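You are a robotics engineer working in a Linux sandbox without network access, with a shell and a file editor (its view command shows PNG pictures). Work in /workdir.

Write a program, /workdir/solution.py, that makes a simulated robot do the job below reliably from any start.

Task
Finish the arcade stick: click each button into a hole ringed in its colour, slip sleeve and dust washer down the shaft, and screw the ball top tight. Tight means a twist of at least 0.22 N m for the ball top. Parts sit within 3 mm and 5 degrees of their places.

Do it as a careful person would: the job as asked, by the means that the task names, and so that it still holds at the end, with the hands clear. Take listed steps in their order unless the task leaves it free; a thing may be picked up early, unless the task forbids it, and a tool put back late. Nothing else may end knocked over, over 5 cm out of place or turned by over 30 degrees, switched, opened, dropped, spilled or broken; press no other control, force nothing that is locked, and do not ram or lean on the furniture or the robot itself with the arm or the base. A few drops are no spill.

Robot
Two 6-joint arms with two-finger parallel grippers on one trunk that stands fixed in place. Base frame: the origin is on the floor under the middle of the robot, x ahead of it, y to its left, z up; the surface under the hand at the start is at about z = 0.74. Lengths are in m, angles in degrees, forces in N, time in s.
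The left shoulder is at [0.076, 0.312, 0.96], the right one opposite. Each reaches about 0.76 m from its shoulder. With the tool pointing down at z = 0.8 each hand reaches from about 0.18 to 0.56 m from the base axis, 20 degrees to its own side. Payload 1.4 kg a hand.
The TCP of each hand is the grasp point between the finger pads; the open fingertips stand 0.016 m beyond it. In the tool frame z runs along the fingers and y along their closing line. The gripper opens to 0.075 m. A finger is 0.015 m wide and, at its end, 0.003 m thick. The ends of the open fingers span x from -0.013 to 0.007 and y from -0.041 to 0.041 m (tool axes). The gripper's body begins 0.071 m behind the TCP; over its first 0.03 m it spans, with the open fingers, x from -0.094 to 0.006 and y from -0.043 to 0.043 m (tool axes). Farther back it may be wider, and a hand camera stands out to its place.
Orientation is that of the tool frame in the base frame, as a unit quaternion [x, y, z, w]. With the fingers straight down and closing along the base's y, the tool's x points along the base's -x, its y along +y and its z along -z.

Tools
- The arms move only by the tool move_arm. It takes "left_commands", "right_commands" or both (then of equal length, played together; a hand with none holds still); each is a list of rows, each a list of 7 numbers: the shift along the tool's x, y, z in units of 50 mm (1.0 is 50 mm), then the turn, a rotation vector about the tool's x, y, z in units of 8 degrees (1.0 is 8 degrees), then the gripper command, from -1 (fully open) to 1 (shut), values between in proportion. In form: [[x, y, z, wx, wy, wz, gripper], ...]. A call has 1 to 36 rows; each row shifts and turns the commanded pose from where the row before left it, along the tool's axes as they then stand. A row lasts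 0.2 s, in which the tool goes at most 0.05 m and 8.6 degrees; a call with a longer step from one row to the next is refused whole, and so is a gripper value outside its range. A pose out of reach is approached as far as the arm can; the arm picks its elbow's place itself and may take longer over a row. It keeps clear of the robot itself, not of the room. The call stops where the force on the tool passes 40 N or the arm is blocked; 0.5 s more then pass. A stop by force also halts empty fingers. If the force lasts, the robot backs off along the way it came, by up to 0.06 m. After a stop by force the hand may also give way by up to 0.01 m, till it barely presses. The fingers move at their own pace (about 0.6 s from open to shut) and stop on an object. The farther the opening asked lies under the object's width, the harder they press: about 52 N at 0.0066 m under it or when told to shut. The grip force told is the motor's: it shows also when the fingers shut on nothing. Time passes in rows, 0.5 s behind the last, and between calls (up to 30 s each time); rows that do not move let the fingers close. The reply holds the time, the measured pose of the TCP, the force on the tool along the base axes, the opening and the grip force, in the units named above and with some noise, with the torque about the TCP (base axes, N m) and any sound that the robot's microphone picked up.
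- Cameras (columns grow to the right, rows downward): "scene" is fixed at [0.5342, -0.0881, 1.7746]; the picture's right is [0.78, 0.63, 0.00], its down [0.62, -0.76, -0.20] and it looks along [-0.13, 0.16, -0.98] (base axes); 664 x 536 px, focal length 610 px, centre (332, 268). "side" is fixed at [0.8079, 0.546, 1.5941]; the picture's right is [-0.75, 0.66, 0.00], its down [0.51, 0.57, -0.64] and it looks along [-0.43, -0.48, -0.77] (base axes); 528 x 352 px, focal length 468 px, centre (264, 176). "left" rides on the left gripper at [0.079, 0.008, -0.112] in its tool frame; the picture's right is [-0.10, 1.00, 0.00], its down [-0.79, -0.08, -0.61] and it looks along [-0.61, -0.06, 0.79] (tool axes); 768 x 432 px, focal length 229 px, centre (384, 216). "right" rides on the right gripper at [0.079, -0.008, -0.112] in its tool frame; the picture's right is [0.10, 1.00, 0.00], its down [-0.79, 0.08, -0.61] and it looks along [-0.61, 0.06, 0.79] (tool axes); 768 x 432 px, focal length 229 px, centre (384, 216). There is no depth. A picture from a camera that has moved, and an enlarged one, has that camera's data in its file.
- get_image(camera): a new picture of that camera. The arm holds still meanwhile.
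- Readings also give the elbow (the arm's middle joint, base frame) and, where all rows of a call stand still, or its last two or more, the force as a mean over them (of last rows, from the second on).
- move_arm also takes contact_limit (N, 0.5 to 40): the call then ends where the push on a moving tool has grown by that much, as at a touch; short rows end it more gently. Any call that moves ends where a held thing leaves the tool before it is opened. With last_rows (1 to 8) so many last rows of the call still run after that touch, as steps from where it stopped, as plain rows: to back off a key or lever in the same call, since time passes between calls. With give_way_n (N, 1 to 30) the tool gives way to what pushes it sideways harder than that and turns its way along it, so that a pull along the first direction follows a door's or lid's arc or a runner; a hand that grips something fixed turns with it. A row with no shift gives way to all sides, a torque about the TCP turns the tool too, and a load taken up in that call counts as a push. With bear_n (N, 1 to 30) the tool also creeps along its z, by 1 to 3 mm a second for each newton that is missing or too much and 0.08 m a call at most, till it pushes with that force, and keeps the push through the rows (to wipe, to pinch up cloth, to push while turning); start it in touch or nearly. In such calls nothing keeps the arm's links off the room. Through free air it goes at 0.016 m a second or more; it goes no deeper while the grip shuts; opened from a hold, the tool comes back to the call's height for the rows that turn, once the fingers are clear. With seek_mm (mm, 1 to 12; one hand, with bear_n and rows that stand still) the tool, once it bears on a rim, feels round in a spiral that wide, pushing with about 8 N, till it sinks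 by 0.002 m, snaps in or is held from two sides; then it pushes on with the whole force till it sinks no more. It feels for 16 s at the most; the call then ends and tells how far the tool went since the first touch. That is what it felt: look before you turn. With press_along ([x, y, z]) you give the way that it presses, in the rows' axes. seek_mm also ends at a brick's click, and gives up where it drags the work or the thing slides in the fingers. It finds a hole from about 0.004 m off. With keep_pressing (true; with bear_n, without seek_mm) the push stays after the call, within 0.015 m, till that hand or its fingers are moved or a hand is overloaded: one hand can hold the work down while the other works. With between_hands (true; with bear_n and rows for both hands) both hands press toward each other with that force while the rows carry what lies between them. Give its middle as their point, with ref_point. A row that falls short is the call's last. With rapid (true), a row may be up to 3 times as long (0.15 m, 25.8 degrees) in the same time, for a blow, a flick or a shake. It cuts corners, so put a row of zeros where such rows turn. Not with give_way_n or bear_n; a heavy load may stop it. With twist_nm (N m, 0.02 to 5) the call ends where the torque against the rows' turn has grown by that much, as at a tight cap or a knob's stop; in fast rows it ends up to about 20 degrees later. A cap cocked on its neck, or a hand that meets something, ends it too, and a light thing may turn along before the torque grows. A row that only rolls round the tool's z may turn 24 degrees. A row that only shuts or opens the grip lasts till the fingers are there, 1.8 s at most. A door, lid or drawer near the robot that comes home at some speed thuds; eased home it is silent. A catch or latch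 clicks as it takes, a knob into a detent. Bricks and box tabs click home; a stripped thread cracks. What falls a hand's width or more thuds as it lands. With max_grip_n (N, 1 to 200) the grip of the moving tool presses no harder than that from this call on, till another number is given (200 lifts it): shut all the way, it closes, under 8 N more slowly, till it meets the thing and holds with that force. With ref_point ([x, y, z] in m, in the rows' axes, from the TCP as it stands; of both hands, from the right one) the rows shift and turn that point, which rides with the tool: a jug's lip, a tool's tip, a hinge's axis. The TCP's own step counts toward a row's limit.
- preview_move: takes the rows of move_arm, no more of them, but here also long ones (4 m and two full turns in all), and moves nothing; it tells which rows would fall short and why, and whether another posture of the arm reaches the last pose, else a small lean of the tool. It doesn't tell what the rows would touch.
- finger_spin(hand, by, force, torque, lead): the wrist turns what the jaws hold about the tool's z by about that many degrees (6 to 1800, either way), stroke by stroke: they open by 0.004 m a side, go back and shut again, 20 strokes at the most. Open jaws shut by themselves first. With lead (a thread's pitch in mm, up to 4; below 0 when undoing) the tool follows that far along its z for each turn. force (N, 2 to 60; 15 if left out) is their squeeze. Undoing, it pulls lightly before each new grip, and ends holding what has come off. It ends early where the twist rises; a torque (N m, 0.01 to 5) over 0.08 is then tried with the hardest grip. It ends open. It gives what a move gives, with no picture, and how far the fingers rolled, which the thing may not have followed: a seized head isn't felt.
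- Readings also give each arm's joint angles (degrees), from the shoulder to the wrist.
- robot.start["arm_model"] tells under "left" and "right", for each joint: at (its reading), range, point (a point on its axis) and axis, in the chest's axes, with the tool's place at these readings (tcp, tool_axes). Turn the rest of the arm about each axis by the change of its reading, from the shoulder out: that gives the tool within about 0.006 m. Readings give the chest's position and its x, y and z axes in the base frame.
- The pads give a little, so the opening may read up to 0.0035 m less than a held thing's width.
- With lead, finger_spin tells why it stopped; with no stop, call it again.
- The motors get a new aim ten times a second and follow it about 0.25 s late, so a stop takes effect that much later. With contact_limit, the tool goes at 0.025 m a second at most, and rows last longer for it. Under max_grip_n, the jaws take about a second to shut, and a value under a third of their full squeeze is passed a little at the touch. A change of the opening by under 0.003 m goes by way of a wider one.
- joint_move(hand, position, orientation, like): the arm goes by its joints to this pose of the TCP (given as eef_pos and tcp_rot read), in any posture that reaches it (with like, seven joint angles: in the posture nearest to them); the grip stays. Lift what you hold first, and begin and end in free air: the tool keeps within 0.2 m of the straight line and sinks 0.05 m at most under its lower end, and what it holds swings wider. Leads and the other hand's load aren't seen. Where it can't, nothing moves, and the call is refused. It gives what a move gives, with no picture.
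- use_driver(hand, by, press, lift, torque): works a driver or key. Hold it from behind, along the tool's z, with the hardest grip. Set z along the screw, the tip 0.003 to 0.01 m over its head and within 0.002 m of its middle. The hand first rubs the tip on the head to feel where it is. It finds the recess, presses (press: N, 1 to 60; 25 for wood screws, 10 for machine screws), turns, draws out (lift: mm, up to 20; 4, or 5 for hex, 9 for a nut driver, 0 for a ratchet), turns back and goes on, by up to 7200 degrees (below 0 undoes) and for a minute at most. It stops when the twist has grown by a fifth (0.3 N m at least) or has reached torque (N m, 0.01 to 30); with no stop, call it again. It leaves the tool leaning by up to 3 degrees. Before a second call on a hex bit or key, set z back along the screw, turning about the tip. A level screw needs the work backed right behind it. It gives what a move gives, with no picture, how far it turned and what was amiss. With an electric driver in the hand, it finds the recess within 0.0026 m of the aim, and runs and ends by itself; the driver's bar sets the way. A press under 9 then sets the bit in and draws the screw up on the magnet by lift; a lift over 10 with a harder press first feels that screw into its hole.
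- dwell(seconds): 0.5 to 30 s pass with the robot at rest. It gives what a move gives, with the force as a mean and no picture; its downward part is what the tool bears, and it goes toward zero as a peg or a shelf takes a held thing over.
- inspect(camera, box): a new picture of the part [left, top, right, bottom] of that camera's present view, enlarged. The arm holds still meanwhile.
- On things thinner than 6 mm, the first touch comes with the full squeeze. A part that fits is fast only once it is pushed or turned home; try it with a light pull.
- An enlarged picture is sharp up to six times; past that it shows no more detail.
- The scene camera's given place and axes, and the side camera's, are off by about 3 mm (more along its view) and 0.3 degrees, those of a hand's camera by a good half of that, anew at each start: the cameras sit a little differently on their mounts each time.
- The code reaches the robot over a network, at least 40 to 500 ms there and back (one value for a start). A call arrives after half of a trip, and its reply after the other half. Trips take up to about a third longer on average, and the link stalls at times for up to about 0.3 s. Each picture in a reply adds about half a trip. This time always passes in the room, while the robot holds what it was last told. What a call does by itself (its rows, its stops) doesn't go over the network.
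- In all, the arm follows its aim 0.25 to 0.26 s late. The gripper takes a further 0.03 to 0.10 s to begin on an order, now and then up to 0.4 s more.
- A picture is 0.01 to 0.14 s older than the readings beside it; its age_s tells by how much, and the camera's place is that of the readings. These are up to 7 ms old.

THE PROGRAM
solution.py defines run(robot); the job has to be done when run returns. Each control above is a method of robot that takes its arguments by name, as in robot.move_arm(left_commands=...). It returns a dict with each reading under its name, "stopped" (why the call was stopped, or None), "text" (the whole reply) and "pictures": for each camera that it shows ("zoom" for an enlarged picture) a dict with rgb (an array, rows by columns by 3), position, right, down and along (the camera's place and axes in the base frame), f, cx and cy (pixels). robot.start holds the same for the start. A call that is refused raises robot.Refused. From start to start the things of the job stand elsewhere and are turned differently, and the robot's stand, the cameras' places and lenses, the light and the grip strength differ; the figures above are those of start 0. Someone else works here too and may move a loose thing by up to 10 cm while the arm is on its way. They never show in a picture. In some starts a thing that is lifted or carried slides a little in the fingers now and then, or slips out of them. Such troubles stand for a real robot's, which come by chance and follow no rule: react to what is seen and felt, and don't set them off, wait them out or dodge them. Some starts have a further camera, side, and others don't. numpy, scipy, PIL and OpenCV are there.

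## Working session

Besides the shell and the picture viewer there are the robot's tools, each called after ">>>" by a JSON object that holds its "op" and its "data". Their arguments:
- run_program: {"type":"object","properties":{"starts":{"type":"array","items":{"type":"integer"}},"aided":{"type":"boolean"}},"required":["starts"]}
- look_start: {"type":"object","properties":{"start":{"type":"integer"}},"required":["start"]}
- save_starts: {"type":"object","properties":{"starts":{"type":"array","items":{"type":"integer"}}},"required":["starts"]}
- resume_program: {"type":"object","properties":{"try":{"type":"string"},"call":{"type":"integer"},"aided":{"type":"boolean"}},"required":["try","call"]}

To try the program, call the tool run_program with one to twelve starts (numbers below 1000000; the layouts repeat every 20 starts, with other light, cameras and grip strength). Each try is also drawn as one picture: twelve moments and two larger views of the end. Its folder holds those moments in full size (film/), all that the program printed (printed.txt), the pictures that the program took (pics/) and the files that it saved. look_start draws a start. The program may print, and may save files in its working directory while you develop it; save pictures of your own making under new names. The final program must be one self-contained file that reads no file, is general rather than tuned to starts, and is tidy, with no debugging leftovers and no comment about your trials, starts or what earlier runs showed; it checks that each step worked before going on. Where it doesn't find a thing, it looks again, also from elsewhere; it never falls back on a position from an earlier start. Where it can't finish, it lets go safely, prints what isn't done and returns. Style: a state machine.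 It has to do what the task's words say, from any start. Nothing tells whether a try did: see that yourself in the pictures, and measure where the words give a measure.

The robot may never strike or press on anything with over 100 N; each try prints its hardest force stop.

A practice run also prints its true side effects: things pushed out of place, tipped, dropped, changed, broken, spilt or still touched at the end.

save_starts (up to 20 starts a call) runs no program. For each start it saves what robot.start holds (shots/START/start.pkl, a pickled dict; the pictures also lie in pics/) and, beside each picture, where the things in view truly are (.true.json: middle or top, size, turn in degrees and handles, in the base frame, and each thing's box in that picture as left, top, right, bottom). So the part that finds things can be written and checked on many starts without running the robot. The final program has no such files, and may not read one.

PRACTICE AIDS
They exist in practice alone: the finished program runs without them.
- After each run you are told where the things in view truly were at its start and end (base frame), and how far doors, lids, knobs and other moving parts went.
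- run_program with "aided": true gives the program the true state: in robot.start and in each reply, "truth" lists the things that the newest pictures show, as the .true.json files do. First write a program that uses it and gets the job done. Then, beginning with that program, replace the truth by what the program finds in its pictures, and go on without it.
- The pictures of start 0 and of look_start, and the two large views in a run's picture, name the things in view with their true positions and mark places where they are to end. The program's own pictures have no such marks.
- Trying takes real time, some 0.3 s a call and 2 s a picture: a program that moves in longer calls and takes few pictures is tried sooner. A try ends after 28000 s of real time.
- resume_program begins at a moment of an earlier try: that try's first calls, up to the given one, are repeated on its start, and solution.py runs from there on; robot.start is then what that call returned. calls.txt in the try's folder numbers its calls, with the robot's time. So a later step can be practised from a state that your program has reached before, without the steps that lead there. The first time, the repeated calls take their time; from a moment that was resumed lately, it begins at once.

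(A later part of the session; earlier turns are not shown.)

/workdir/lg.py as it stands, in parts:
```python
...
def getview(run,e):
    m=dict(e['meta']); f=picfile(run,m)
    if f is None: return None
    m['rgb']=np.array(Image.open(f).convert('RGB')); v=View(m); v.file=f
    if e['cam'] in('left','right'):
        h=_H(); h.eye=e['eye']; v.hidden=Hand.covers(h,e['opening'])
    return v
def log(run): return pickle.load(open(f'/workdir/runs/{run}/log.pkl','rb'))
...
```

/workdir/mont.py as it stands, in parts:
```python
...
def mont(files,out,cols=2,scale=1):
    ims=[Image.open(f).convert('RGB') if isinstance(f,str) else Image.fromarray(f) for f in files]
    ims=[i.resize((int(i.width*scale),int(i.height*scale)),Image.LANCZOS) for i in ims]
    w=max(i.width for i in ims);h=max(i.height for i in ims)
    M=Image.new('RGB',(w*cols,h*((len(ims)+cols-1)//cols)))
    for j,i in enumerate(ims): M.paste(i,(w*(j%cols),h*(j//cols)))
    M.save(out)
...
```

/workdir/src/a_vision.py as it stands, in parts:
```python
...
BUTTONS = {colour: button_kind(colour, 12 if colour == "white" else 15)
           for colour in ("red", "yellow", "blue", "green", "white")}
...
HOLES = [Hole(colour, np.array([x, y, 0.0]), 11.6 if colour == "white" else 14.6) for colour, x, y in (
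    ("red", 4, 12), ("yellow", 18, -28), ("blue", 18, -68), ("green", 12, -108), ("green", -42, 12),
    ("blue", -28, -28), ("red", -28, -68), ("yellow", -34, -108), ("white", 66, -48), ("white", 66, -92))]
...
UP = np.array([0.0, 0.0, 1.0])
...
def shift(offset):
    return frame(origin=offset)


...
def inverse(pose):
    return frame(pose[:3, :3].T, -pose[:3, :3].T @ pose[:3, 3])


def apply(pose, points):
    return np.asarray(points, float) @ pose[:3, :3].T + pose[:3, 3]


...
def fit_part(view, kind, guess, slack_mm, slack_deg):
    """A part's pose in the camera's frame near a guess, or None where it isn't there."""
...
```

View /workdir/runs/017_start55/film.png

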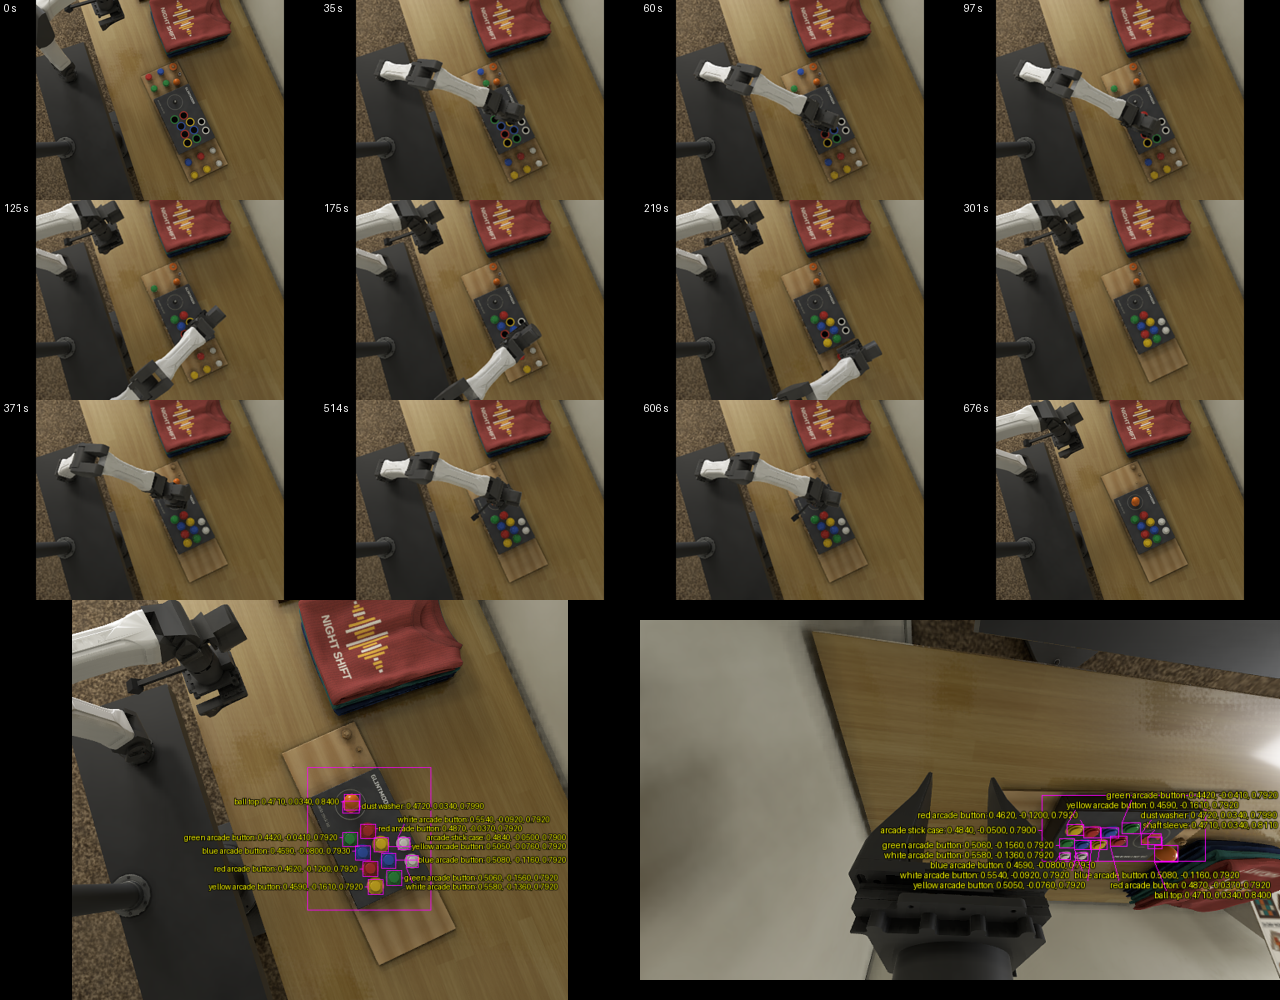

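```bash
cd /workdir && grep -n -B45 -A16 "pop, pop" runs/017_start55/printed.txt | cut -c1-220
```

```text
280-  #226 209s r at(16.9 -28.6 19.0) lag(0.1 1.6 5.0) 0.4 F(-3.4 -1.9 0.6) Tz 0.00 w 32.3 elb 68  
281-    #227 pnp 386 0.94 jump(-0.1 0.0 0.2) 0.0 FOOT(-0.2 -0.4 -11.4)(-0.6 -0.1)
282-== #227 drop_in yellow button right (18.0 -28.0) lean 17 swing 0 tries 0
283-  #228 210s r at(16.6 -28.7 19.1) lag(-0.2 1.5 4.9) 0.3 F(-2.1 -1.3 0.9) Tz 0.00 w 37.9 elb 68  
284-== #228 press yellow button right (18.0 -28.0) lean 17 swing 0 tries 0
285-  #229 211s r at(16.6 -28.6 37.5) lag(-2.0 -0.8 -5.4) 1.0 F(-1.3 -0.9 -1.5) Tz 0.01 w 37.9 elb 64  
286-  #230 212s r at(17.0 -28.6 39.0) lag(-1.6 -0.8 -3.9) 0.8 F(1.1 -0.2 -0.8) Tz 0.02 w 0.3 elb 64  
287-    #231 pnp 407 0.96 jump(0.3 -1.3 -0.4) 0.1
288-  #232 214s r at(19.9 -27.1 37.2) lag(0.5 -0.2 4.8) 0.2 F(1.9 0.4 0.9) Tz 0.05 w 0.3 elb 65  
289-  #233 216s r at(19.7 -26.8 24.4) lag(0.3 0.2 12.0) 0.3 F(1.3 0.8 4.4) Tz -0.02 w 0.3 elb 66  ['heard: snap']
290-  #234 217s r at(15.8 -28.3 41.2) lag(-2.7 -0.5 -5.7) 0.8 F(-3.6 -1.9 -0.8) Tz 0.02 w 44.8 elb 64  
291-    #235 pnp 387 0.96 jump(0.4 -0.5 0.0) 0.0
292-    #236 fit yellow button 0.84 tool(10.0 0.5 38.7) ax(-15.7 -0.2) moved(-0.1 0.0 -0.0)
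293-    placed -20.0 -> -19.908042187408995
294-== #236 plan yellow button right (18.0 -28.0) lean 17 swing 0 tries 0
295-== #236 approach red button right (-28.0 -68.0) lean 10 swing 0 tries 0
296-  #237 220s r at(0.3 -191.0 24.0) lag(2.7 -0.6 6.5) 0.5 F(-0.1 0.0 0.5) Tz -0.02 w 46.7 elb 77  
297-    #238 pnp 283 0.97 jump(-2.2 0.5 1.1) 0.8
298-    #239 fit red button 0.87 tool(10.3 0.5 52.4) ax(-9.4 -0.1) moved(0.7 0.2 -0.7)
299-== #239 grasp red button right (-28.0 -68.0) lean 10 swing 0 tries 0
300-  #240 222s r at(-6.4 -189.4 -20.3) lag(0.2 0.3 4.4) 0.3 F(-1.1 -0.1 1.4) Tz 0.02 w 46.7 elb 82  
301-    #241 fit red button 0.84 tool(-2.0 -0.2 9.3) ax(-9.4 0.0) moved(-0.0 0.3 1.1)
302-  #242 224s r at(-5.7 -190.4 -21.7) lag(-1.7 -0.7 1.9) 0.4 F(-1.6 -0.7 -0.4) Tz -0.03 w 46.7 elb 81  
303-    #243 fit red button 0.86 tool(-1.9 -0.2 7.4) ax(-9.2 -0.0) moved(-0.2 -0.6 -0.2)
304-  #244 225s r at(-3.8 -190.3 -21.5) lag(-1.8 -0.5 -0.7) 0.5 F(-0.9 -0.1 -0.1) Tz -0.01 w 46.7 elb 81  
305-    #245 fit red button 0.87 tool(0.2 -0.4 7.0) ax(-9.6 0.0) moved(0.1 -0.0 -0.4)
306-  #246 226s r at(-3.9 -190.8 -20.7) lag(-2.2 -0.6 -2.6) 0.7 F(-0.7 0.2 -0.6) Tz 0.01 w 46.7 elb 81  
307-    #247 fit red button 0.91 tool(-0.1 -0.4 7.8) ax(-9.4 0.0) moved(0.0 -0.5 -0.2)
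308-  #248 228s r at(-3.4 -190.7 -20.2) lag(-1.7 -0.6 -2.1) 0.4 F(1.2 0.4 1.0) Tz 0.01 w 31.8 elb 81  
309-== #248 carry red button right (-28.0 -68.0) lean 10 swing 0 tries 0
310-  #249 230s r at(-27.4 -69.3 48.2) lag(1.6 -0.9 4.8) 0.3 F(0.2 0.0 0.6) Tz 0.01 w 31.8 elb 76  
311-    #250 fit red button 0.83 tool(0.3 0.1 7.9) ax(-9.4 -0.5) moved(0.0 0.2 -0.1)
312-== #250 line_up red button right (-28.0 -68.0) lean 10 swing 0 tries 0
313-    #251 pnp 265 0.99 jump(2.1 0.7 -0.5) 0.6 FOOT(4.5 0.9 19.1)(-1.0 -0.7)
314-  #252 232s r at(-29.8 -68.0 39.2) lag(0.7 0.2 3.6) 0.5 F(-1.3 -0.8 0.7) Tz 0.01 w 31.8 elb 78  
315-    #253 pnp 241 0.98 jump(0.4 -1.0 0.4) 0.1 FOOT(0.4 -0.7 10.1)(-0.2 -0.2)
316-  #254 233s r at(-29.8 -68.8 33.8) lag(0.7 -0.2 4.2) 0.4 F(-0.2 0.4 0.5) Tz 0.03 w 31.8 elb 78  
317-    #255 pnp 223 0.99 jump(0.2 -0.3 -0.3) 0.0 FOOT(-0.3 -0.3 4.3)(-0.3 -0.2)
318-    #256 fit red button 0.81 tool(0.3 0.1 7.9) ax(-9.5 -0.5) moved(-0.0 0.0 0.1)
319-== #256 insert red button right (-28.0 -68.0) lean 10 swing 0 tries 0
320-  #257 235s r at(-29.8 -68.7 25.9) lag(0.1 -0.1 4.1) 0.5 F(0.6 -0.2 0.6) Tz 0.02 w 31.8 elb 79  
321-    #258 pnp 216 0.99 jump(-0.3 0.3 -0.1) 0.0 FOOT(-0.4 0.1 -3.3)(-0.3 -0.2)
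322-  #259 236s r at(-29.4 -69.7 18.3) lag(0.4 -1.4 4.2) 0.2 F(-4.3 -2.9 0.9) Tz -0.01 w 31.8 elb 80  
323-    #260 pnp 213 0.98 jump(-0.3 0.5 0.1) 0.1 FOOT(-0.5 0.1 -10.8)(-0.0 -0.1)
324-== #260 drop_in red button right (-28.0 -68.0) lean 10 swing 0 tries 0
325:  #261 238s r at(-28.4 -69.1 18.0) lag(1.7 -1.3 3.8) 0.8 F(-1.4 -1.0 -0.2) Tz -0.01 w 37.7 elb 80  ['heard: pop, pop']
326-== #261 press red button right (-28.0 -68.0) lean 10 swing 0 tries 0
327-  #262 239s r at(-27.0 -68.8 39.4) lag(-1.5 -1.7 -3.3) 0.9 F(2.4 0.5 -0.2) Tz 0.02 w 37.7 elb 76  
328-  #263 240s r at(-27.0 -67.9 40.3) lag(-1.4 -0.8 -2.4) 0.6 F(0.7 0.4 -0.8) Tz 0.01 w 0.1 elb 76  
329-    #264 pnp 269 0.99 jump(-0.2 0.5 -0.4) 0.1
330-  #265 241s r at(-22.9 -65.6 38.0) lag(1.7 0.7 7.0) 0.6 F(-0.2 -0.8 0.9) Tz 0.01 w 0.1 elb 76  
331-  #266 243s r at(-22.5 -66.1 24.0) lag(2.1 0.2 13.0) 0.4 F(2.2 0.6 6.6) Tz 0.01 w 0.1 elb 77  ['heard: snap']
332-  #267 244s r at(-28.3 -66.7 42.5) lag(-2.8 0.4 -4.2) 0.9 F(0.0 -0.4 -1.5) Tz 0.01 w 45.2 elb 76  
333-    #268 pnp 259 0.98 jump(0.1 -0.6 -0.2) 0.1
334-    #269 fit red button 0.95 tool(6.9 0.5 39.7) ax(-8.7 -0.3) moved(-0.0 -0.0 -0.0)
335-    placed -20.0 -> -20.003717309114364
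336-== #269 plan red button right (-28.0 -68.0) lean 10 swing 0 tries 0
337-== #269 approach white button right (66.0 -48.0) lean 25 swing 0 tries 0
338-  #270 247s r at(56.9 -192.5 19.9) lag(-0.0 -2.5 2.9) 0.3 F(3.2 0.9 0.3) Tz 0.01 w 41.4 elb 81  
339-    #271 pnp 187 0.97 jump(-2.9 0.8 -0.0) 0.9
340-    #272 fit white button 0.94 tool(15.6 0.7 46.5) ax(-23.6 -0.3) moved(0.5 0.2 -0.0)
341-== #272 grasp white button right (66.0 -48.0) lean 25 swing 0 tries 0
```

```bash
cd /workdir && grep -n -B32 -A32 "Setback in press" runs/017_start52/printed.txt | cut -c1-220
```

```text
486-  #392 288s r at(58.3 -52.6 33.2) lag(-3.5 -1.8 -8.9) 0.9 F(0.6 0.2 -1.7) Tz -0.01 w 26.0 elb 62  
487-    #393 fit white button 0.92 tool(0.4 0.1 9.1) ax(-34.1 0.3) moved(-0.0 -0.0 0.0)
488-== #393 line_up white button right (66.0 -48.0) lean 37 swing 0 tries 3
489-    #394 pnp 213 0.80 jump(0.4 -0.4 -1.1) 0.1 FOOT(-3.2 -2.0 3.0)(0.8 0.6)
490-  #395 289s r at(62.4 -50.1 44.2) lag(-2.2 -0.4 -3.9) 0.7 F(2.3 1.4 -0.5) Tz 0.02 w 26.0 elb 60  
491-    #396 pnp 227 0.81 jump(0.5 -0.6 -0.6) 0.1 FOOT(1.4 1.0 15.1)(-0.0 0.1)
492-  #397 290s r at(63.2 -51.6 36.2) lag(-0.6 -0.4 -0.9) 0.6 F(0.4 0.4 -0.1) Tz -0.02 w 26.0 elb 62  
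493-    #398 pnp 214 0.78 jump(-0.6 1.1 0.9) 0.2 FOOT(1.5 1.0 8.3)(-0.4 -0.1)
494-  #399 291s r at(61.2 -51.4 31.5) lag(-0.7 -0.4 -1.7) 0.7 F(1.6 1.7 -0.9) Tz -0.02 w 26.0 elb 63  
495-    #400 pnp 210 0.79 jump(-0.0 -0.2 -0.3) 0.1 FOOT(-0.1 -0.1 2.2)(-0.2 -0.0)
496-    #401 fit white button 0.92 tool(0.4 0.1 9.1) ax(-34.2 0.3) moved(-0.0 0.0 0.0)
497-== #401 insert white button right (66.0 -48.0) lean 37 swing 0 tries 3
498-  #402 293s r at(60.4 -50.3 26.5) lag(-1.7 0.7 1.1) 0.4 F(3.2 2.5 1.3) Tz -0.01 w 26.0 elb 64  
499-    #403 pnp 215 0.79 jump(0.6 -0.8 0.4) 0.1 FOOT(0.2 0.1 -2.2)(-0.5 -0.2)
500-  #404 294s r at(61.0 -52.0 20.5) lag(-1.5 -0.1 3.4) 0.4 F(0.3 0.0 -0.3) Tz 0.03 w 26.0 elb 65  
501-    #405 pnp 217 0.78 jump(-0.1 0.3 0.1) 0.1 FOOT(0.1 0.1 -8.0)(-0.6 -0.3)
502-  #406 295s r at(61.2 -51.4 17.9) lag(-1.2 0.3 3.7) 0.4 F(1.2 -0.6 1.7) Tz 0.04 w 26.0 elb 65  
503-    #407 pnp 216 0.77 jump(-0.0 -0.1 -0.2) 0.1 FOOT(0.1 0.1 -11.1)(-0.5 -0.3)
504-== #407 drop_in white button right (66.0 -48.0) lean 37 swing 0 tries 3
505-  #408 296s r at(61.3 -51.3 17.6) lag(-1.1 0.5 3.6) 0.3 F(0.0 0.7 0.6) Tz -0.05 w 31.9 elb 65  
506-== #408 press white button right (66.0 -48.0) lean 37 swing 0 tries 3
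507-  #409 297s r at(59.6 -52.6 35.1) lag(-1.9 -1.9 -7.0) 0.8 F(-0.3 0.4 -1.1) Tz -0.01 w 31.9 elb 62  
508-  #410 298s r at(59.5 -52.4 35.1) lag(-2.0 -1.7 -7.0) 0.8 F(0.5 -0.5 -0.4) Tz 0.02 w 0.2 elb 62  
509-    #411 pnp 209 0.80 jump(0.5 -0.6 -0.4) 0.1
510-  #412 299s r at(63.2 -50.6 34.0) lag(0.1 -0.9 -0.9) 0.5 F(2.7 1.6 -0.4) Tz -0.01 w 0.2 elb 63  
511-  #413 301s r at(66.4 -48.6 25.2) lag(3.3 1.1 10.3) 1.1 F(0.6 0.8 2.3) Tz 0.00 w 0.2 elb 65  
512-  #414 302s r at(69.6 -45.5 23.0) lag(6.5 4.2 18.1) 2.3 F(0.4 0.9 1.4) Tz 0.01 w 0.2 elb 65  
513-  #415 303s r at(72.9 -43.7 18.3) lag(9.8 5.9 23.4) 3.6 F(0.6 0.1 0.8) Tz 0.01 w 0.2 elb 66  
514-  #416 305s r at(58.5 -53.3 37.5) lag(-3.0 -2.6 -8.6) 0.8 F(-0.5 -0.8 -0.1) Tz -0.01 w 44.8 elb 62  
515-    #417 pnp 210 0.81 jump(-1.0 1.2 -0.5) 0.2
516-    #418 fit white button 0.90 tool(13.8 0.1 32.6) ax(-33.3 -0.2) moved(-0.4 0.1 -1.4)
517-    placed -20.0 -> -18.903430429630106
518:Setback in press: the white button hasn't clicked in
519-== #418 retreat white button right (66.0 -48.0) lean 37 swing 0 tries 3
520-  #419 306s r at(57.3 -52.3 36.6) lag(-3.2 -2.8 -9.0) 1.0 F(0.1 -0.3 -0.8) Tz 0.02 w 56.6 elb 62  
521-  #420 307s r at(56.4 -53.4 91.6) lag(-0.9 -1.2 -8.4) 0.6 F(-3.4 -2.0 -0.2) Tz -0.01 w 56.6 elb 53  
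522-== #420 survey white button right (66.0 -48.0) lean 37 swing 0 tries 3
523-  #421 310s r at(-254.5 -374.1 162.6) lag(2.5 1.3 0.6) 0.5 F(0.7 0.7 0.5) Tz -0.06 w 56.6 elb 119  
524-    case (489.5 92.0 798.0) [('dust ', '(66.5 254.6 -39.0)', 0), ('ball ', '(49.2 175.7 -50.0)', 0), ('sleev', '(78.5 205.9 -50.0)', 0)]
525-== #425 plan white button right (66.0 -48.0) lean 37 swing 0 tries 3
526-  #426 314s r at(-70.1 -108.7 140.2) lag(-0.1 1.3 0.2) 0.6 F(-4.2 -3.0 -2.4) Tz 0.00 w 56.6 elb 71  
527-    #427 pnp 220 1.00 jump(5.3 -9.2 -3.4) 3.8
528-== #427 revisit white button right (66.0 -48.0) lean 37 swing 0 tries 0
529-  #428 316s r at(61.0 -47.8 58.5) lag(-0.6 2.9 4.4) 0.5 F(-2.6 -1.5 0.2) Tz -0.01 w 55.2 elb 60  
530-    #429 pnp 182 0.78 jump(-1.3 1.6 -6.2) 0.7
531-    #430 fit white button 0.81 tool(27.5 -4.7 41.6) ax(-34.3 -0.8) moved(-0.3 -0.0 -1.4)
532-    placed -20.0 -> -19.086356308777084
533-== #430 press white button right (66.0 -48.0) lean 37 swing 0 tries 0
534-  #431 318s r at(62.1 -49.1 46.4) lag(0.5 1.6 4.3) 0.6 F(0.6 0.9 0.8) Tz 0.00 w 55.2 elb 61  
535-  #432 319s r at(61.9 -48.5 45.3) lag(0.4 2.2 3.2) 0.3 F(1.1 0.6 0.7) Tz -0.04 w 0.0 elb 61  
536-    #433 pnp 195 0.80 jump(-0.0 -0.7 -0.4) 0.1
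537-  #434 320s r at(60.4 -53.6 27.8) lag(-0.3 0.0 3.4) 0.4 F(1.1 1.2 1.1) Tz -0.02 w 0.0 elb 65  
538-  #435 322s r at(63.6 -51.0 23.5) lag(2.9 2.6 19.1) 1.5 F(-2.9 -1.0 4.5) Tz -0.03 w 0.0 elb 66  ['heard: snap']
539-  #436 323s r at(58.8 -52.1 38.0) lag(-2.8 -1.4 -8.1) 0.8 F(3.7 4.1 -1.8) Tz -0.01 w 44.8 elb 62  
540-    #437 pnp 208 0.80 jump(0.8 -1.3 -0.9) 0.2
541-    #438 fit white button 0.94 tool(15.1 1.3 33.3) ax(-33.6 -0.2) moved(0.2 -0.3 0.2)
542-    placed -20.0 -> -20.37793860142338
543-== #438 plan white button right (66.0 -48.0) lean 37 swing 0 tries 0
544-  #439 327s r at(-256.9 -376.5 161.7) lag(0.8 -1.4 -0.3) 0.6 F(2.0 0.8 1.7) Tz -0.03 w 44.8 elb 119  
545-  #440 331s l at(-70.5 30.1 141.6) lag(-0.5 0.1 1.6) 0.4 F(-2.1 0.5 -0.2) Tz -0.01 w 44.7 elb 90  
546-    #441 pnp 252 1.00 jump(5.7 4.0 0.3) 4.8
547-== #441 approach sleeve left (-6.0 85.0) lean 13 swing 0 tries 0
548-  #442 334s l at(81.4 204.7 18.6) lag(3.9 -1.1 3.6) 0.7 F(5.2 0.4 0.1) Tz -0.03 w 29.2 elb 60  
549-    #443 pnp None
550-    #444 fit sleeve 0.87 tool(8.6 5.4 47.1) ax(-9.6 -0.1) moved(-5.6 5.7 0.2)
```

```bash
cd /workdir && grep -l "pop" runs/*/printed.txt; ls runs/017_start55/pics | sed -n 1,6p; ls runs/017_start55/pics | grep -E "^(25[0-9]|26[0-9])" | grep png; cat lg.py; cat mont.py
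```

```text
runs/017_start55/printed.txt
000_left.json
000_left.png
000_right.json
000_right.png
000_scene.json
000_scene.png
250_zoom.png
253_right.png
255_right.png
259_right.png
263_right.png
264_zoom.png
267_right.png
268_zoom.png
import pickle,sys,glob,json,numpy as np,cv2
from PIL import Image
np.set_printoptions(suppress=True,precision=2,linewidth=200)
exec(''.join(open(f'/workdir/src/{f}').read() for f in ('a_vision.py','b_hand.py')))
from mont import mont
KINDS_={k.name:k for k in [*BUTTONS.values(),SLEEVE,WASHER,BALL]}
_idx={}
def picfile(run,meta):
    if run not in _idx:
        _idx[run]=[(f,json.load(open(f))) for f in sorted(glob.glob(f'/workdir/runs/{run}/pics/*.json')) if 'true' not in f]
    for f,j in _idx[run]:
        if np.allclose(j['position'],meta['position'],atol=1e-6) and abs(j['f']-meta['f'])<1e-3 and abs(j['cx']-meta['cx'])<1e-3 and abs(j['cy']-meta['cy'])<1e-3 and np.allclose(j['along'],meta['along'],atol=1e-6): return f[:-5]+'.png'
class _H: pass
def getview(run,e):
    m=dict(e['meta']); f=picfile(run,m)
    if f is None: return None
    m['rgb']=np.array(Image.open(f).convert('RGB')); v=View(m); v.file=f
    if e['cam'] in('left','right'):
        h=_H(); h.eye=e['eye']; v.hidden=Hand.covers(h,e['opening'])
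    return v
def log(run): return pickle.load(open(f'/workdir/runs/{run}/log.pkl','rb'))
def draw(im,v,pose,kind,col):
    p,_=silhouette(kind.shape,inverse(pose)[:3,3],96); p=apply(pose,p); p=p[v.shows(p)]
    for q in v.project(p): cv2.circle(im,(int(q[0]*16-8),int(q[1]*16-8)),14,col,-1,cv2.LINE_AA,4)
def tile(v,e,res=None,mask=False,txt=''):
    im=v.rgb.astype(np.uint8).copy(); k=KINDS_[e['kind']]
    if mask: im=np.ascontiguousarray(np.repeat((v.mask(k.colour)*200).astype(np.uint8)[...,None],3,2))
    draw(im,v,e['guess'],k,(0,200,255))
    if res is not None: draw(im,v,res[0],k,(255,0,255))
    cv2.putText(im,'#%s %s %s'%(e['n'],res is not None and '%.2f'%res[2],txt),(130,25),0,0.8,(255,255,0),2)
    return im[:,124:-124]
def ptile(v,e,pose=None,model=None,scale=2):
    if pose is None: pose=e['r'][0] if e['r'] else e['guess']
    filled=[HOLES[i] for i in e['filled']]
    im=cv2.resize(v.rgb.astype(np.uint8),None,fx=scale,fy=scale,interpolation=cv2.INTER_CUBIC)
    p,n,w=visible_edges(v,pose,model or panel_model(filled)); px=v.project(apply(pose,p)); off,found=v.edges(px,n,w,1.5)
    for q,o,f in zip(px,off,found):
        cv2.circle(im,(int(q[0]*16*scale-8),int(q[1]*16*scale-8)),20,(0,255,0) if f and abs(o)<0.8 else (255,0,255) if f else (255,60,0),-1,cv2.LINE_AA,4)
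    return im
import sys
from PIL import Image
def mont(files,out,cols=2,scale=1):
    ims=[Image.open(f).convert('RGB') if isinstance(f,str) else Image.fromarray(f) for f in files]
    ims=[i.resize((int(i.width*scale),int(i.height*scale)),Image.LANCZOS) for i in ims]
    w=max(i.width for i in ims);h=max(i.height for i in ims)
    M=Image.new('RGB',(w*cols,h*((len(ims)+cols-1)//cols)))
    for j,i in enumerate(ims): M.paste(i,(w*(j%cols),h*(j//cols)))
    M.save(out)
if __name__=='__main__':
    mont(sys.argv[4:],sys.argv[1],int(sys.argv[2]),float(sys.argv[3]))
```

```bash
cd /workdir && python - <<'E'
from PIL import Image
import numpy as np
from mont import mont
r='runs/017_start55/pics/'
ims=[np.array(Image.open(r+f).convert('RGB').crop((224,110,544,330)).resize((800,550),Image.BICUBIC)) for f in ('255_right.png','259_right.png','263_right.png','267_right.png')]
mont(ims,'v.png',2)
E
```

```text
(no output)
```

View /workdir/v.png

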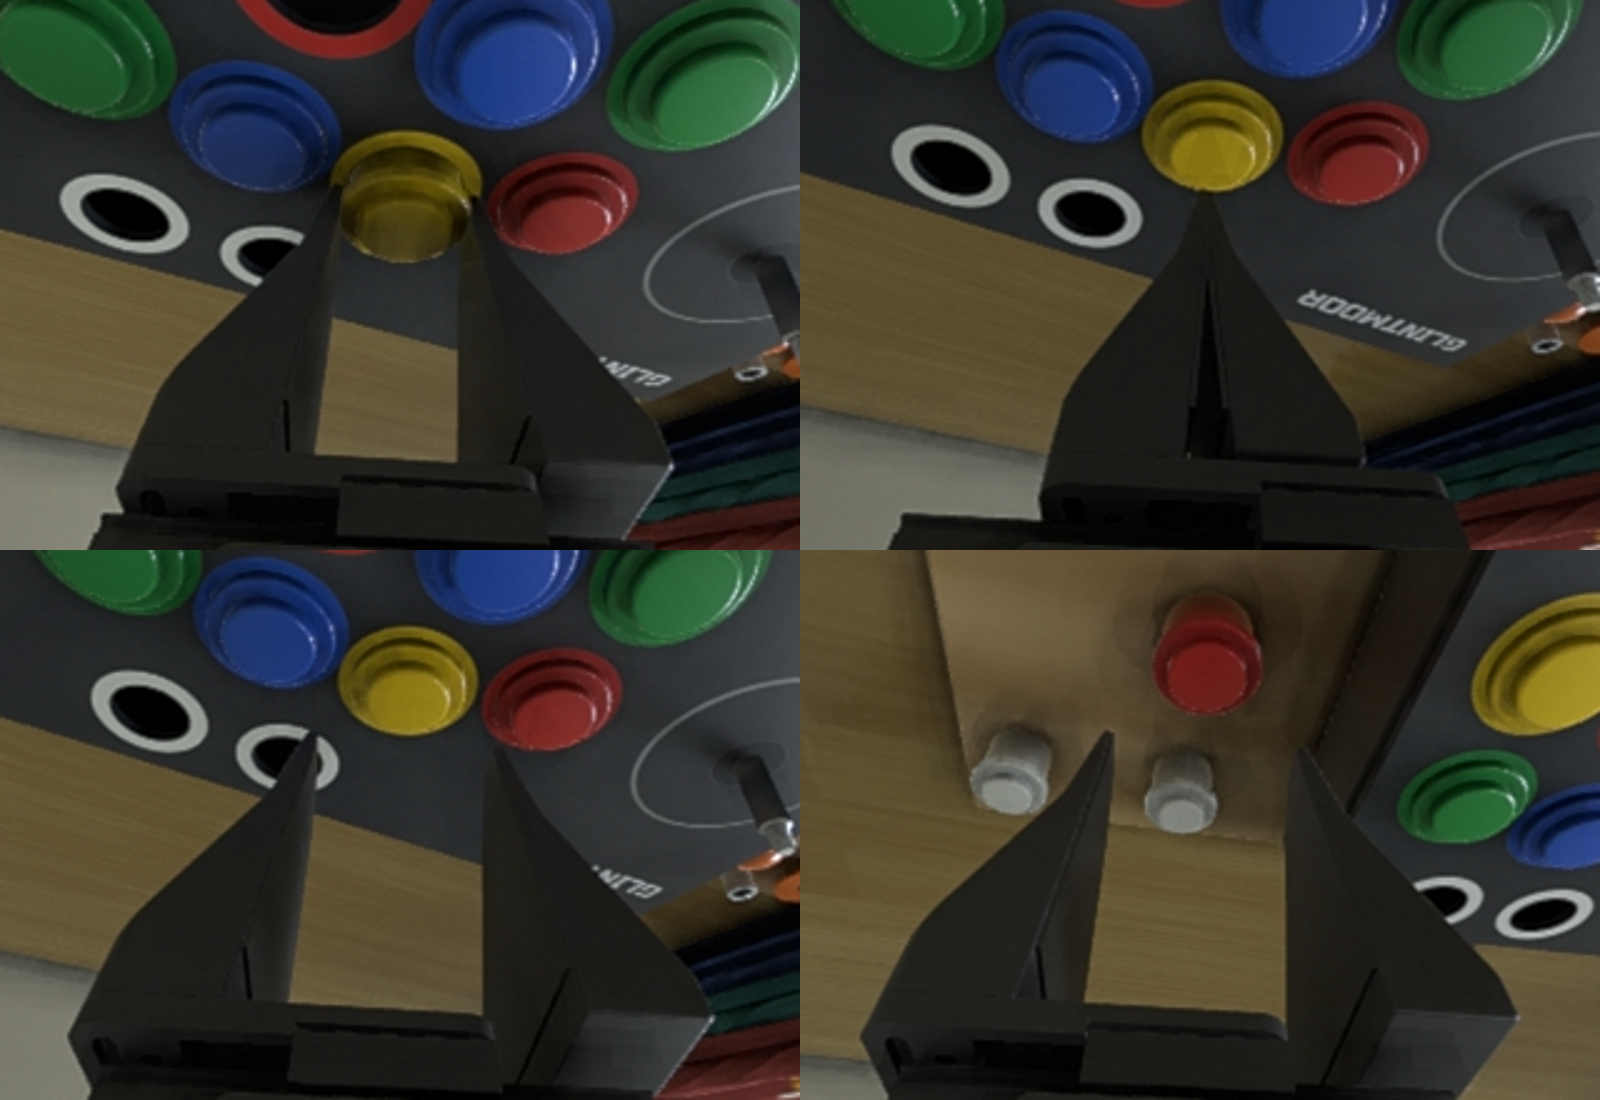

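```bash
cd /workdir && cat > t31.py <<'E'
from lg import *
run='017_start55'
L=[e for e in log(run) if e['t']=='panel']
ims=[]
for e in L:
    if e['n'] in (235,251,255,258,260,264,268,) or e['n'] in [x['n'] for x in L if 270<x['n']<330][::3]:
        v=getview(run,e)
        if v is None or not e['r']: print(e['n'],'none'); continue
        if e['n'] in (258,260,264,268): ims.append(np.array(Image.fromarray(v.rgb.astype(np.uint8)).crop((224,90,544,310)).resize((800,550),Image.BICUBIC)))
        case=e['r'][0]; out=[]
        for i in e['filled']:
            h=HOLES[i]; k=BUTTONS[h.colour]; g=case@shift(h.centre+UP*-20)
            f=fit_part(v,k,g,2,0.5)
            if not f: out.append('%s -'%i); continue
            cam=inverse(case); eye=cam[:3,3]; rise=UP*k.grip_z; sight=apply(cam@f.pose,rise)-eye
            n=eye+sight*((h.centre-eye)[:2]@sight[:2])/(sight[:2]@sight[:2])-h.centre
            out.append('%s %.1f'%(i,n[2]-rise[2]))
        print(e['n'],' | '.join(out))
mont(ims,'v.png',2)
E
python t31.py
```

```text
235 0 -19.6 | 1 -17.9 | 2 -17.7 | 3 -17.6 | 4 -19.7 | 5 -17.5 | 7 -20.1
251 0 -19.8 | 1 - | 2 - | 3 -19.3 | 4 -19.5 | 5 -19.4 | 7 -17.0
255 0 -19.6 | 1 -20.8 | 2 - | 3 -19.6 | 4 -19.7 | 5 -19.5 | 7 -
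258 0 - | 1 - | 2 -19.5 | 3 -19.6 | 4 -19.7 | 5 -19.6 | 7 -17.6
260 0 -21.6 | 1 -21.4 | 2 - | 3 -19.8 | 4 -19.7 | 5 -19.6 | 7 -17.8
264 0 -19.6 | 1 -21.8 | 2 -20.3 | 3 -18.1 | 4 -19.5 | 5 -16.9 | 6 -16.6 | 7 -17.8
268 0 -20.7 | 1 -19.6 | 2 -19.5 | 3 -19.3 | 4 -19.5 | 5 -16.4 | 6 -17.3 | 7 -17.7
271 0 -19.9 | 1 -19.9 | 2 -19.9 | 3 -19.9 | 4 - | 5 - | 6 -20.0 | 7 -20.5
282 0 -19.8 | 1 -19.6 | 2 -17.9 | 3 -19.9 | 4 -20.1 | 5 -18.3 | 6 -19.7 | 7 -
291 0 -19.8 | 1 -19.6 | 2 -17.9 | 3 -19.9 | 4 -20.0 | 5 -19.0 | 6 -19.4 | 7 - | 8 -18.8
311 0 -19.8 | 1 -19.7 | 2 -17.7 | 3 -17.6 | 4 -20.0 | 5 -18.9 | 6 -18.7 | 7 - | 8 -19.8
318 0 -19.9 | 1 -19.8 | 2 -19.7 | 3 -18.0 | 4 -20.1 | 5 -19.0 | 6 -18.9 | 7 -21.8 | 8 -19.7
328 0 -19.8 | 1 -19.7 | 2 -17.8 | 3 - | 4 -20.1 | 5 - | 6 -18.7 | 7 - | 8 -19.7 | 9 -19.7
```

View /workdir/v.png

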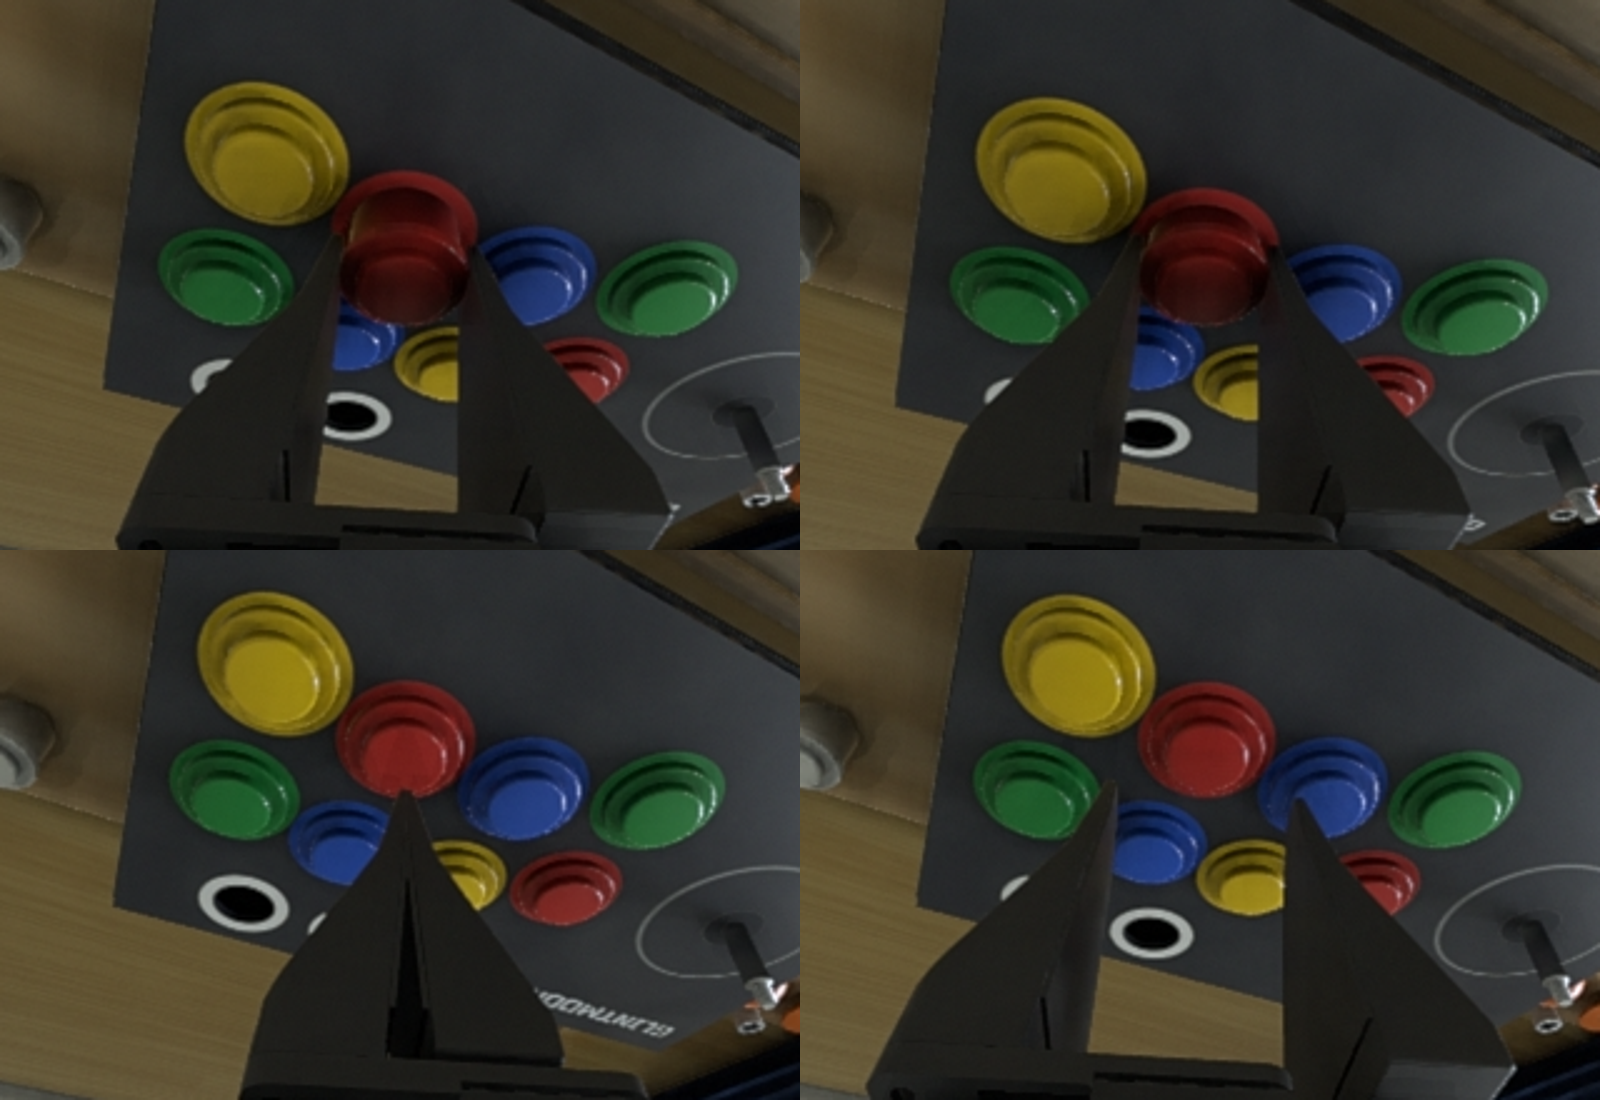

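```bash
cd /workdir && cat > st6.py <<'E'
import sys,re,glob,numpy as np
rows=[]
for r in sorted(sum([glob.glob('runs/'+a+'*') for a in sys.argv[1:]],[])):
    cur=''; mv=[]
    for l in open(r+'/printed.txt'):
        if l.startswith('=='):
            cur=l.split()[2]; mv=[]
            if cur=='press': lean=float(l.split('lean')[1].split()[0]); side=1 if ' left ' in l else -1
        m=re.match(r'  #(\d+) (\d+)s (.) at\(([^)]*)\) lag\(([^)]*)\) (\S+) F\(([^)]*)\) Tz (\S+) w (\S+) elb (\d+)(.*)',l)
        if m and cur=='press': mv.append((np.array(m.group(4).split(),float),np.array(m.group(5).split(),float),'snap' in l,int(m.group(10))))
        if cur=='press' and 'placed' in l:
            h=l.split('->')[1]; n=len(mv)-4
            d=mv[3][0]-mv[2][0]
            rows.append((lean,n,np.hypot(*d[:2]),d[0],d[2],mv[-2][1][2],any(x[2] for x in mv),float(h) if 'None' not in h else np.nan,mv[3][3]))
R=np.array(rows,float); np.set_printoptions(suppress=True,precision=1,linewidth=200)
for lo,hi in((0,11),(11,18),(18,25),(25,32),(32,50)):
    s=R[(R[:,0]>=lo)&(R[:,0]<hi)]
    if len(s): print(lo,hi,len(s),'pushes',np.bincount(s[:,1].astype(int)),'drift',np.percentile(s[:,2],[50,90,100]),'dx',np.percentile(s[:,3],[0,50,100]),'lagz',np.percentile(s[:,5],[0,50,100]),'h',np.nanpercentile(s[s[:,6]>0,7],[0,5,50,95,100]),'noclick',(s[:,6]==0).sum())
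E
python st6.py 015 017
```

```text
0 11 118 pushes [  0 116   2] drift [1.1 2.3 3.4] dx [-1.4  0.5  3.1] lagz [ 8.5 12.1 20.9] h [-22.2 -20.6 -20.  -19.8 -19.4] noclick 0
11 18 44 pushes [ 0 43  1] drift [1.  2.3 2.7] dx [-1.4  0.4  2.4] lagz [ 9.5 12.4 20.4] h [-21.7 -20.6 -20.1 -19.8 -19.7] noclick 0
18 25 40 pushes [ 0 33  7] drift [1.5 2.5 3.7] dx [-2.   1.   3.6] lagz [ 8.9 12.2 20.8] h [-20.5 -20.3 -20.  -19.9 -19.8] noclick 0
25 32 30 pushes [ 0 26  4] drift [2.1 3.6 4.4] dx [-0.9  1.6  4.2] lagz [ 8.3 12.1 20.7] h [-21.8 -21.4 -20.1 -19.8 -19.4] noclick 0
32 50 9 pushes [0 5 2 2] drift [3.8 4.3 4.5] dx [1.2 2.9 4.4] lagz [10.8 18.1 26.9] h [-20.8 -20.6 -20.1 -19.8 -19.8] noclick 1
```

```bash
cd /workdir && for s in 56 58 61; do echo "--- $s"; grep -n -B5 -A8 "Setback" runs/017_start$s/printed.txt | grep -E "Setback|case|fit|pnp" | cut -c1-420; grep -m1 "   case" runs/017_start$s/printed.txt | cut -c1-520; done
```

```text
--- 56
216-    #170 pnp 320 0.86 jump(-0.8 1.7 1.5) 0.3
217-    #171 fit white button None
218:Setback in approach: the white button isn't where it was seen
224-    case (455.2 56.2 798.0) [('red b', '(-64.8 255.4 -50.0)', 0), ('blue ', '(-0.8 255.4 -50.0)', 0), ('green', '(-64.4 190.8 -50.0)', 0), ('green', '(-0.8 191.4 -50.0)', 0), ('white', '(-38.6 -197.5 -50.0)', 0), ('dust ', '(66.5 252.8 -39.0)', 0), ('ball ', '(48.4 175.2 -50.0)', 0), ('sleev', '(79.5 206.1 -50.0)', 0)]
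    case (455.1 56.2 798.0) [('red b', '(-64.8 255.4 -50.0)', 0), ('red b', '(-2.0 -190.0 -50.0)', 0), ('yello', '(-2.5 -253.7 -50.0)', 0), ('yello', '(-66.5 -253.7 -50.0)', 0), ('blue ', '(-0.8 255.4 -50.0)', 0), ('blue ', '(-66.0 -190.0 -50.0)', 0), ('green', '(-0.8 191.4 -50.0)', 0), ('green', '(-64.9 191.6 -50.0)', 0), ('white', '(60.0 -190.0 -50.0)', 0), ('white', '(59.1 -254.0 -50.0)', 0), ('dust ', '(66.5 252.8 -39.0)', 0), ('ball ', '(48.6 175.7 -50.0)', 0), ('sleev', '(78.8 205.8 -50.0)', 0)]
--- 58
52-    #45 pnp 236 0.92 jump(-0.6 1.1 1.5) 0.3
53-    #46 fit blue button None
54:Setback in approach: the blue button isn't where it was seen
60-    case (368.2 -15.1 798.0) [('red b', '(-1.6 -191.6 -50.0)', 0), ('red b', '(-66.0 253.6 -50.0)', 0), ('yello', '(-2.0 -254.0 -50.0)', 0), ('blue ', '(-66.8 -243.5 -50.0)', 0), ('blue ', '(-2.0 254.0 -50.0)', 0), ('green', '(-66.0 190.0 -50.0)', 0), ('green', '(-2.0 190.0 -50.0)', 0), ('white', '(60.4 -255.2 -50.0)', 0), ('white', '(60.4 -189.7 -50.0)', 0), ('dust ', '(66.0 254.0 -39.0)', 0), ('ball ', '(48.0 17
    case (368.2 -15.2 798.0) [('red b', '(-1.6 -191.6 -50.0)', 0), ('red b', '(-66.0 253.6 -50.0)', 0), ('yello', '(-2.0 -254.0 -50.0)', 0), ('yello', '(-66.1 -254.6 -50.0)', 0), ('blue ', '(-66.0 -192.0 -50.0)', 0), ('blue ', '(-2.0 254.0 -50.0)', 0), ('green', '(-66.0 190.0 -50.0)', 0), ('green', '(-2.0 190.0 -50.0)', 0), ('white', '(60.4 -255.2 -50.0)', 0), ('white', '(60.4 -189.5 -50.0)', 0), ('dust ', '(66.0 254.0 -39.0)', 0), ('ball ', '(48.0 176.0 -50.0)', 0), ('sleev', '(78.4 205.0 -50.0)', 0)]
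--- 61
394-    #310 pnp 126 0.88 jump(3.7 -0.6 3.1) 1.6
395-    #311 fit white button None
396:Setback in approach: the white button isn't where it was seen
402-    case (462.6 77.8 798.0) [('white', '(42.6 -178.4 -50.0)', 0), ('dust ', '(66.5 253.3 -39.0)', 0), ('ball ', '(48.0 176.0 -50.0)', 0), ('sleev', '(77.5 206.0 -50.0)', 0)]
    case (462.3 77.8 798.0) [('red b', '(-67.4 255.6 -50.0)', 0), ('red b', '(-2.2 -190.7 -50.0)', 0), ('yello', '(-1.8 -253.6 -50.0)', 0), ('yello', '(-66.0 -254.6 -50.0)', 0), ('blue ', '(-66.1 -190.7 -50.0)', 0), ('blue ', '(-2.5 255.6 -50.0)', 0), ('green', '(-66.6 189.9 -50.0)', 0), ('green', '(-2.1 190.5 -50.0)', 0), ('white', '(59.6 -189.7 -50.0)', 0), ('white', '(60.6 -253.4 -50.0)', 0), ('dust ', '(66.5 253.3 -39.0)', 0), ('ball ', '(47.4 176.0 -50.0)', 0), ('sleev', '(77.5 206.0 -50.0)', 0)]
```

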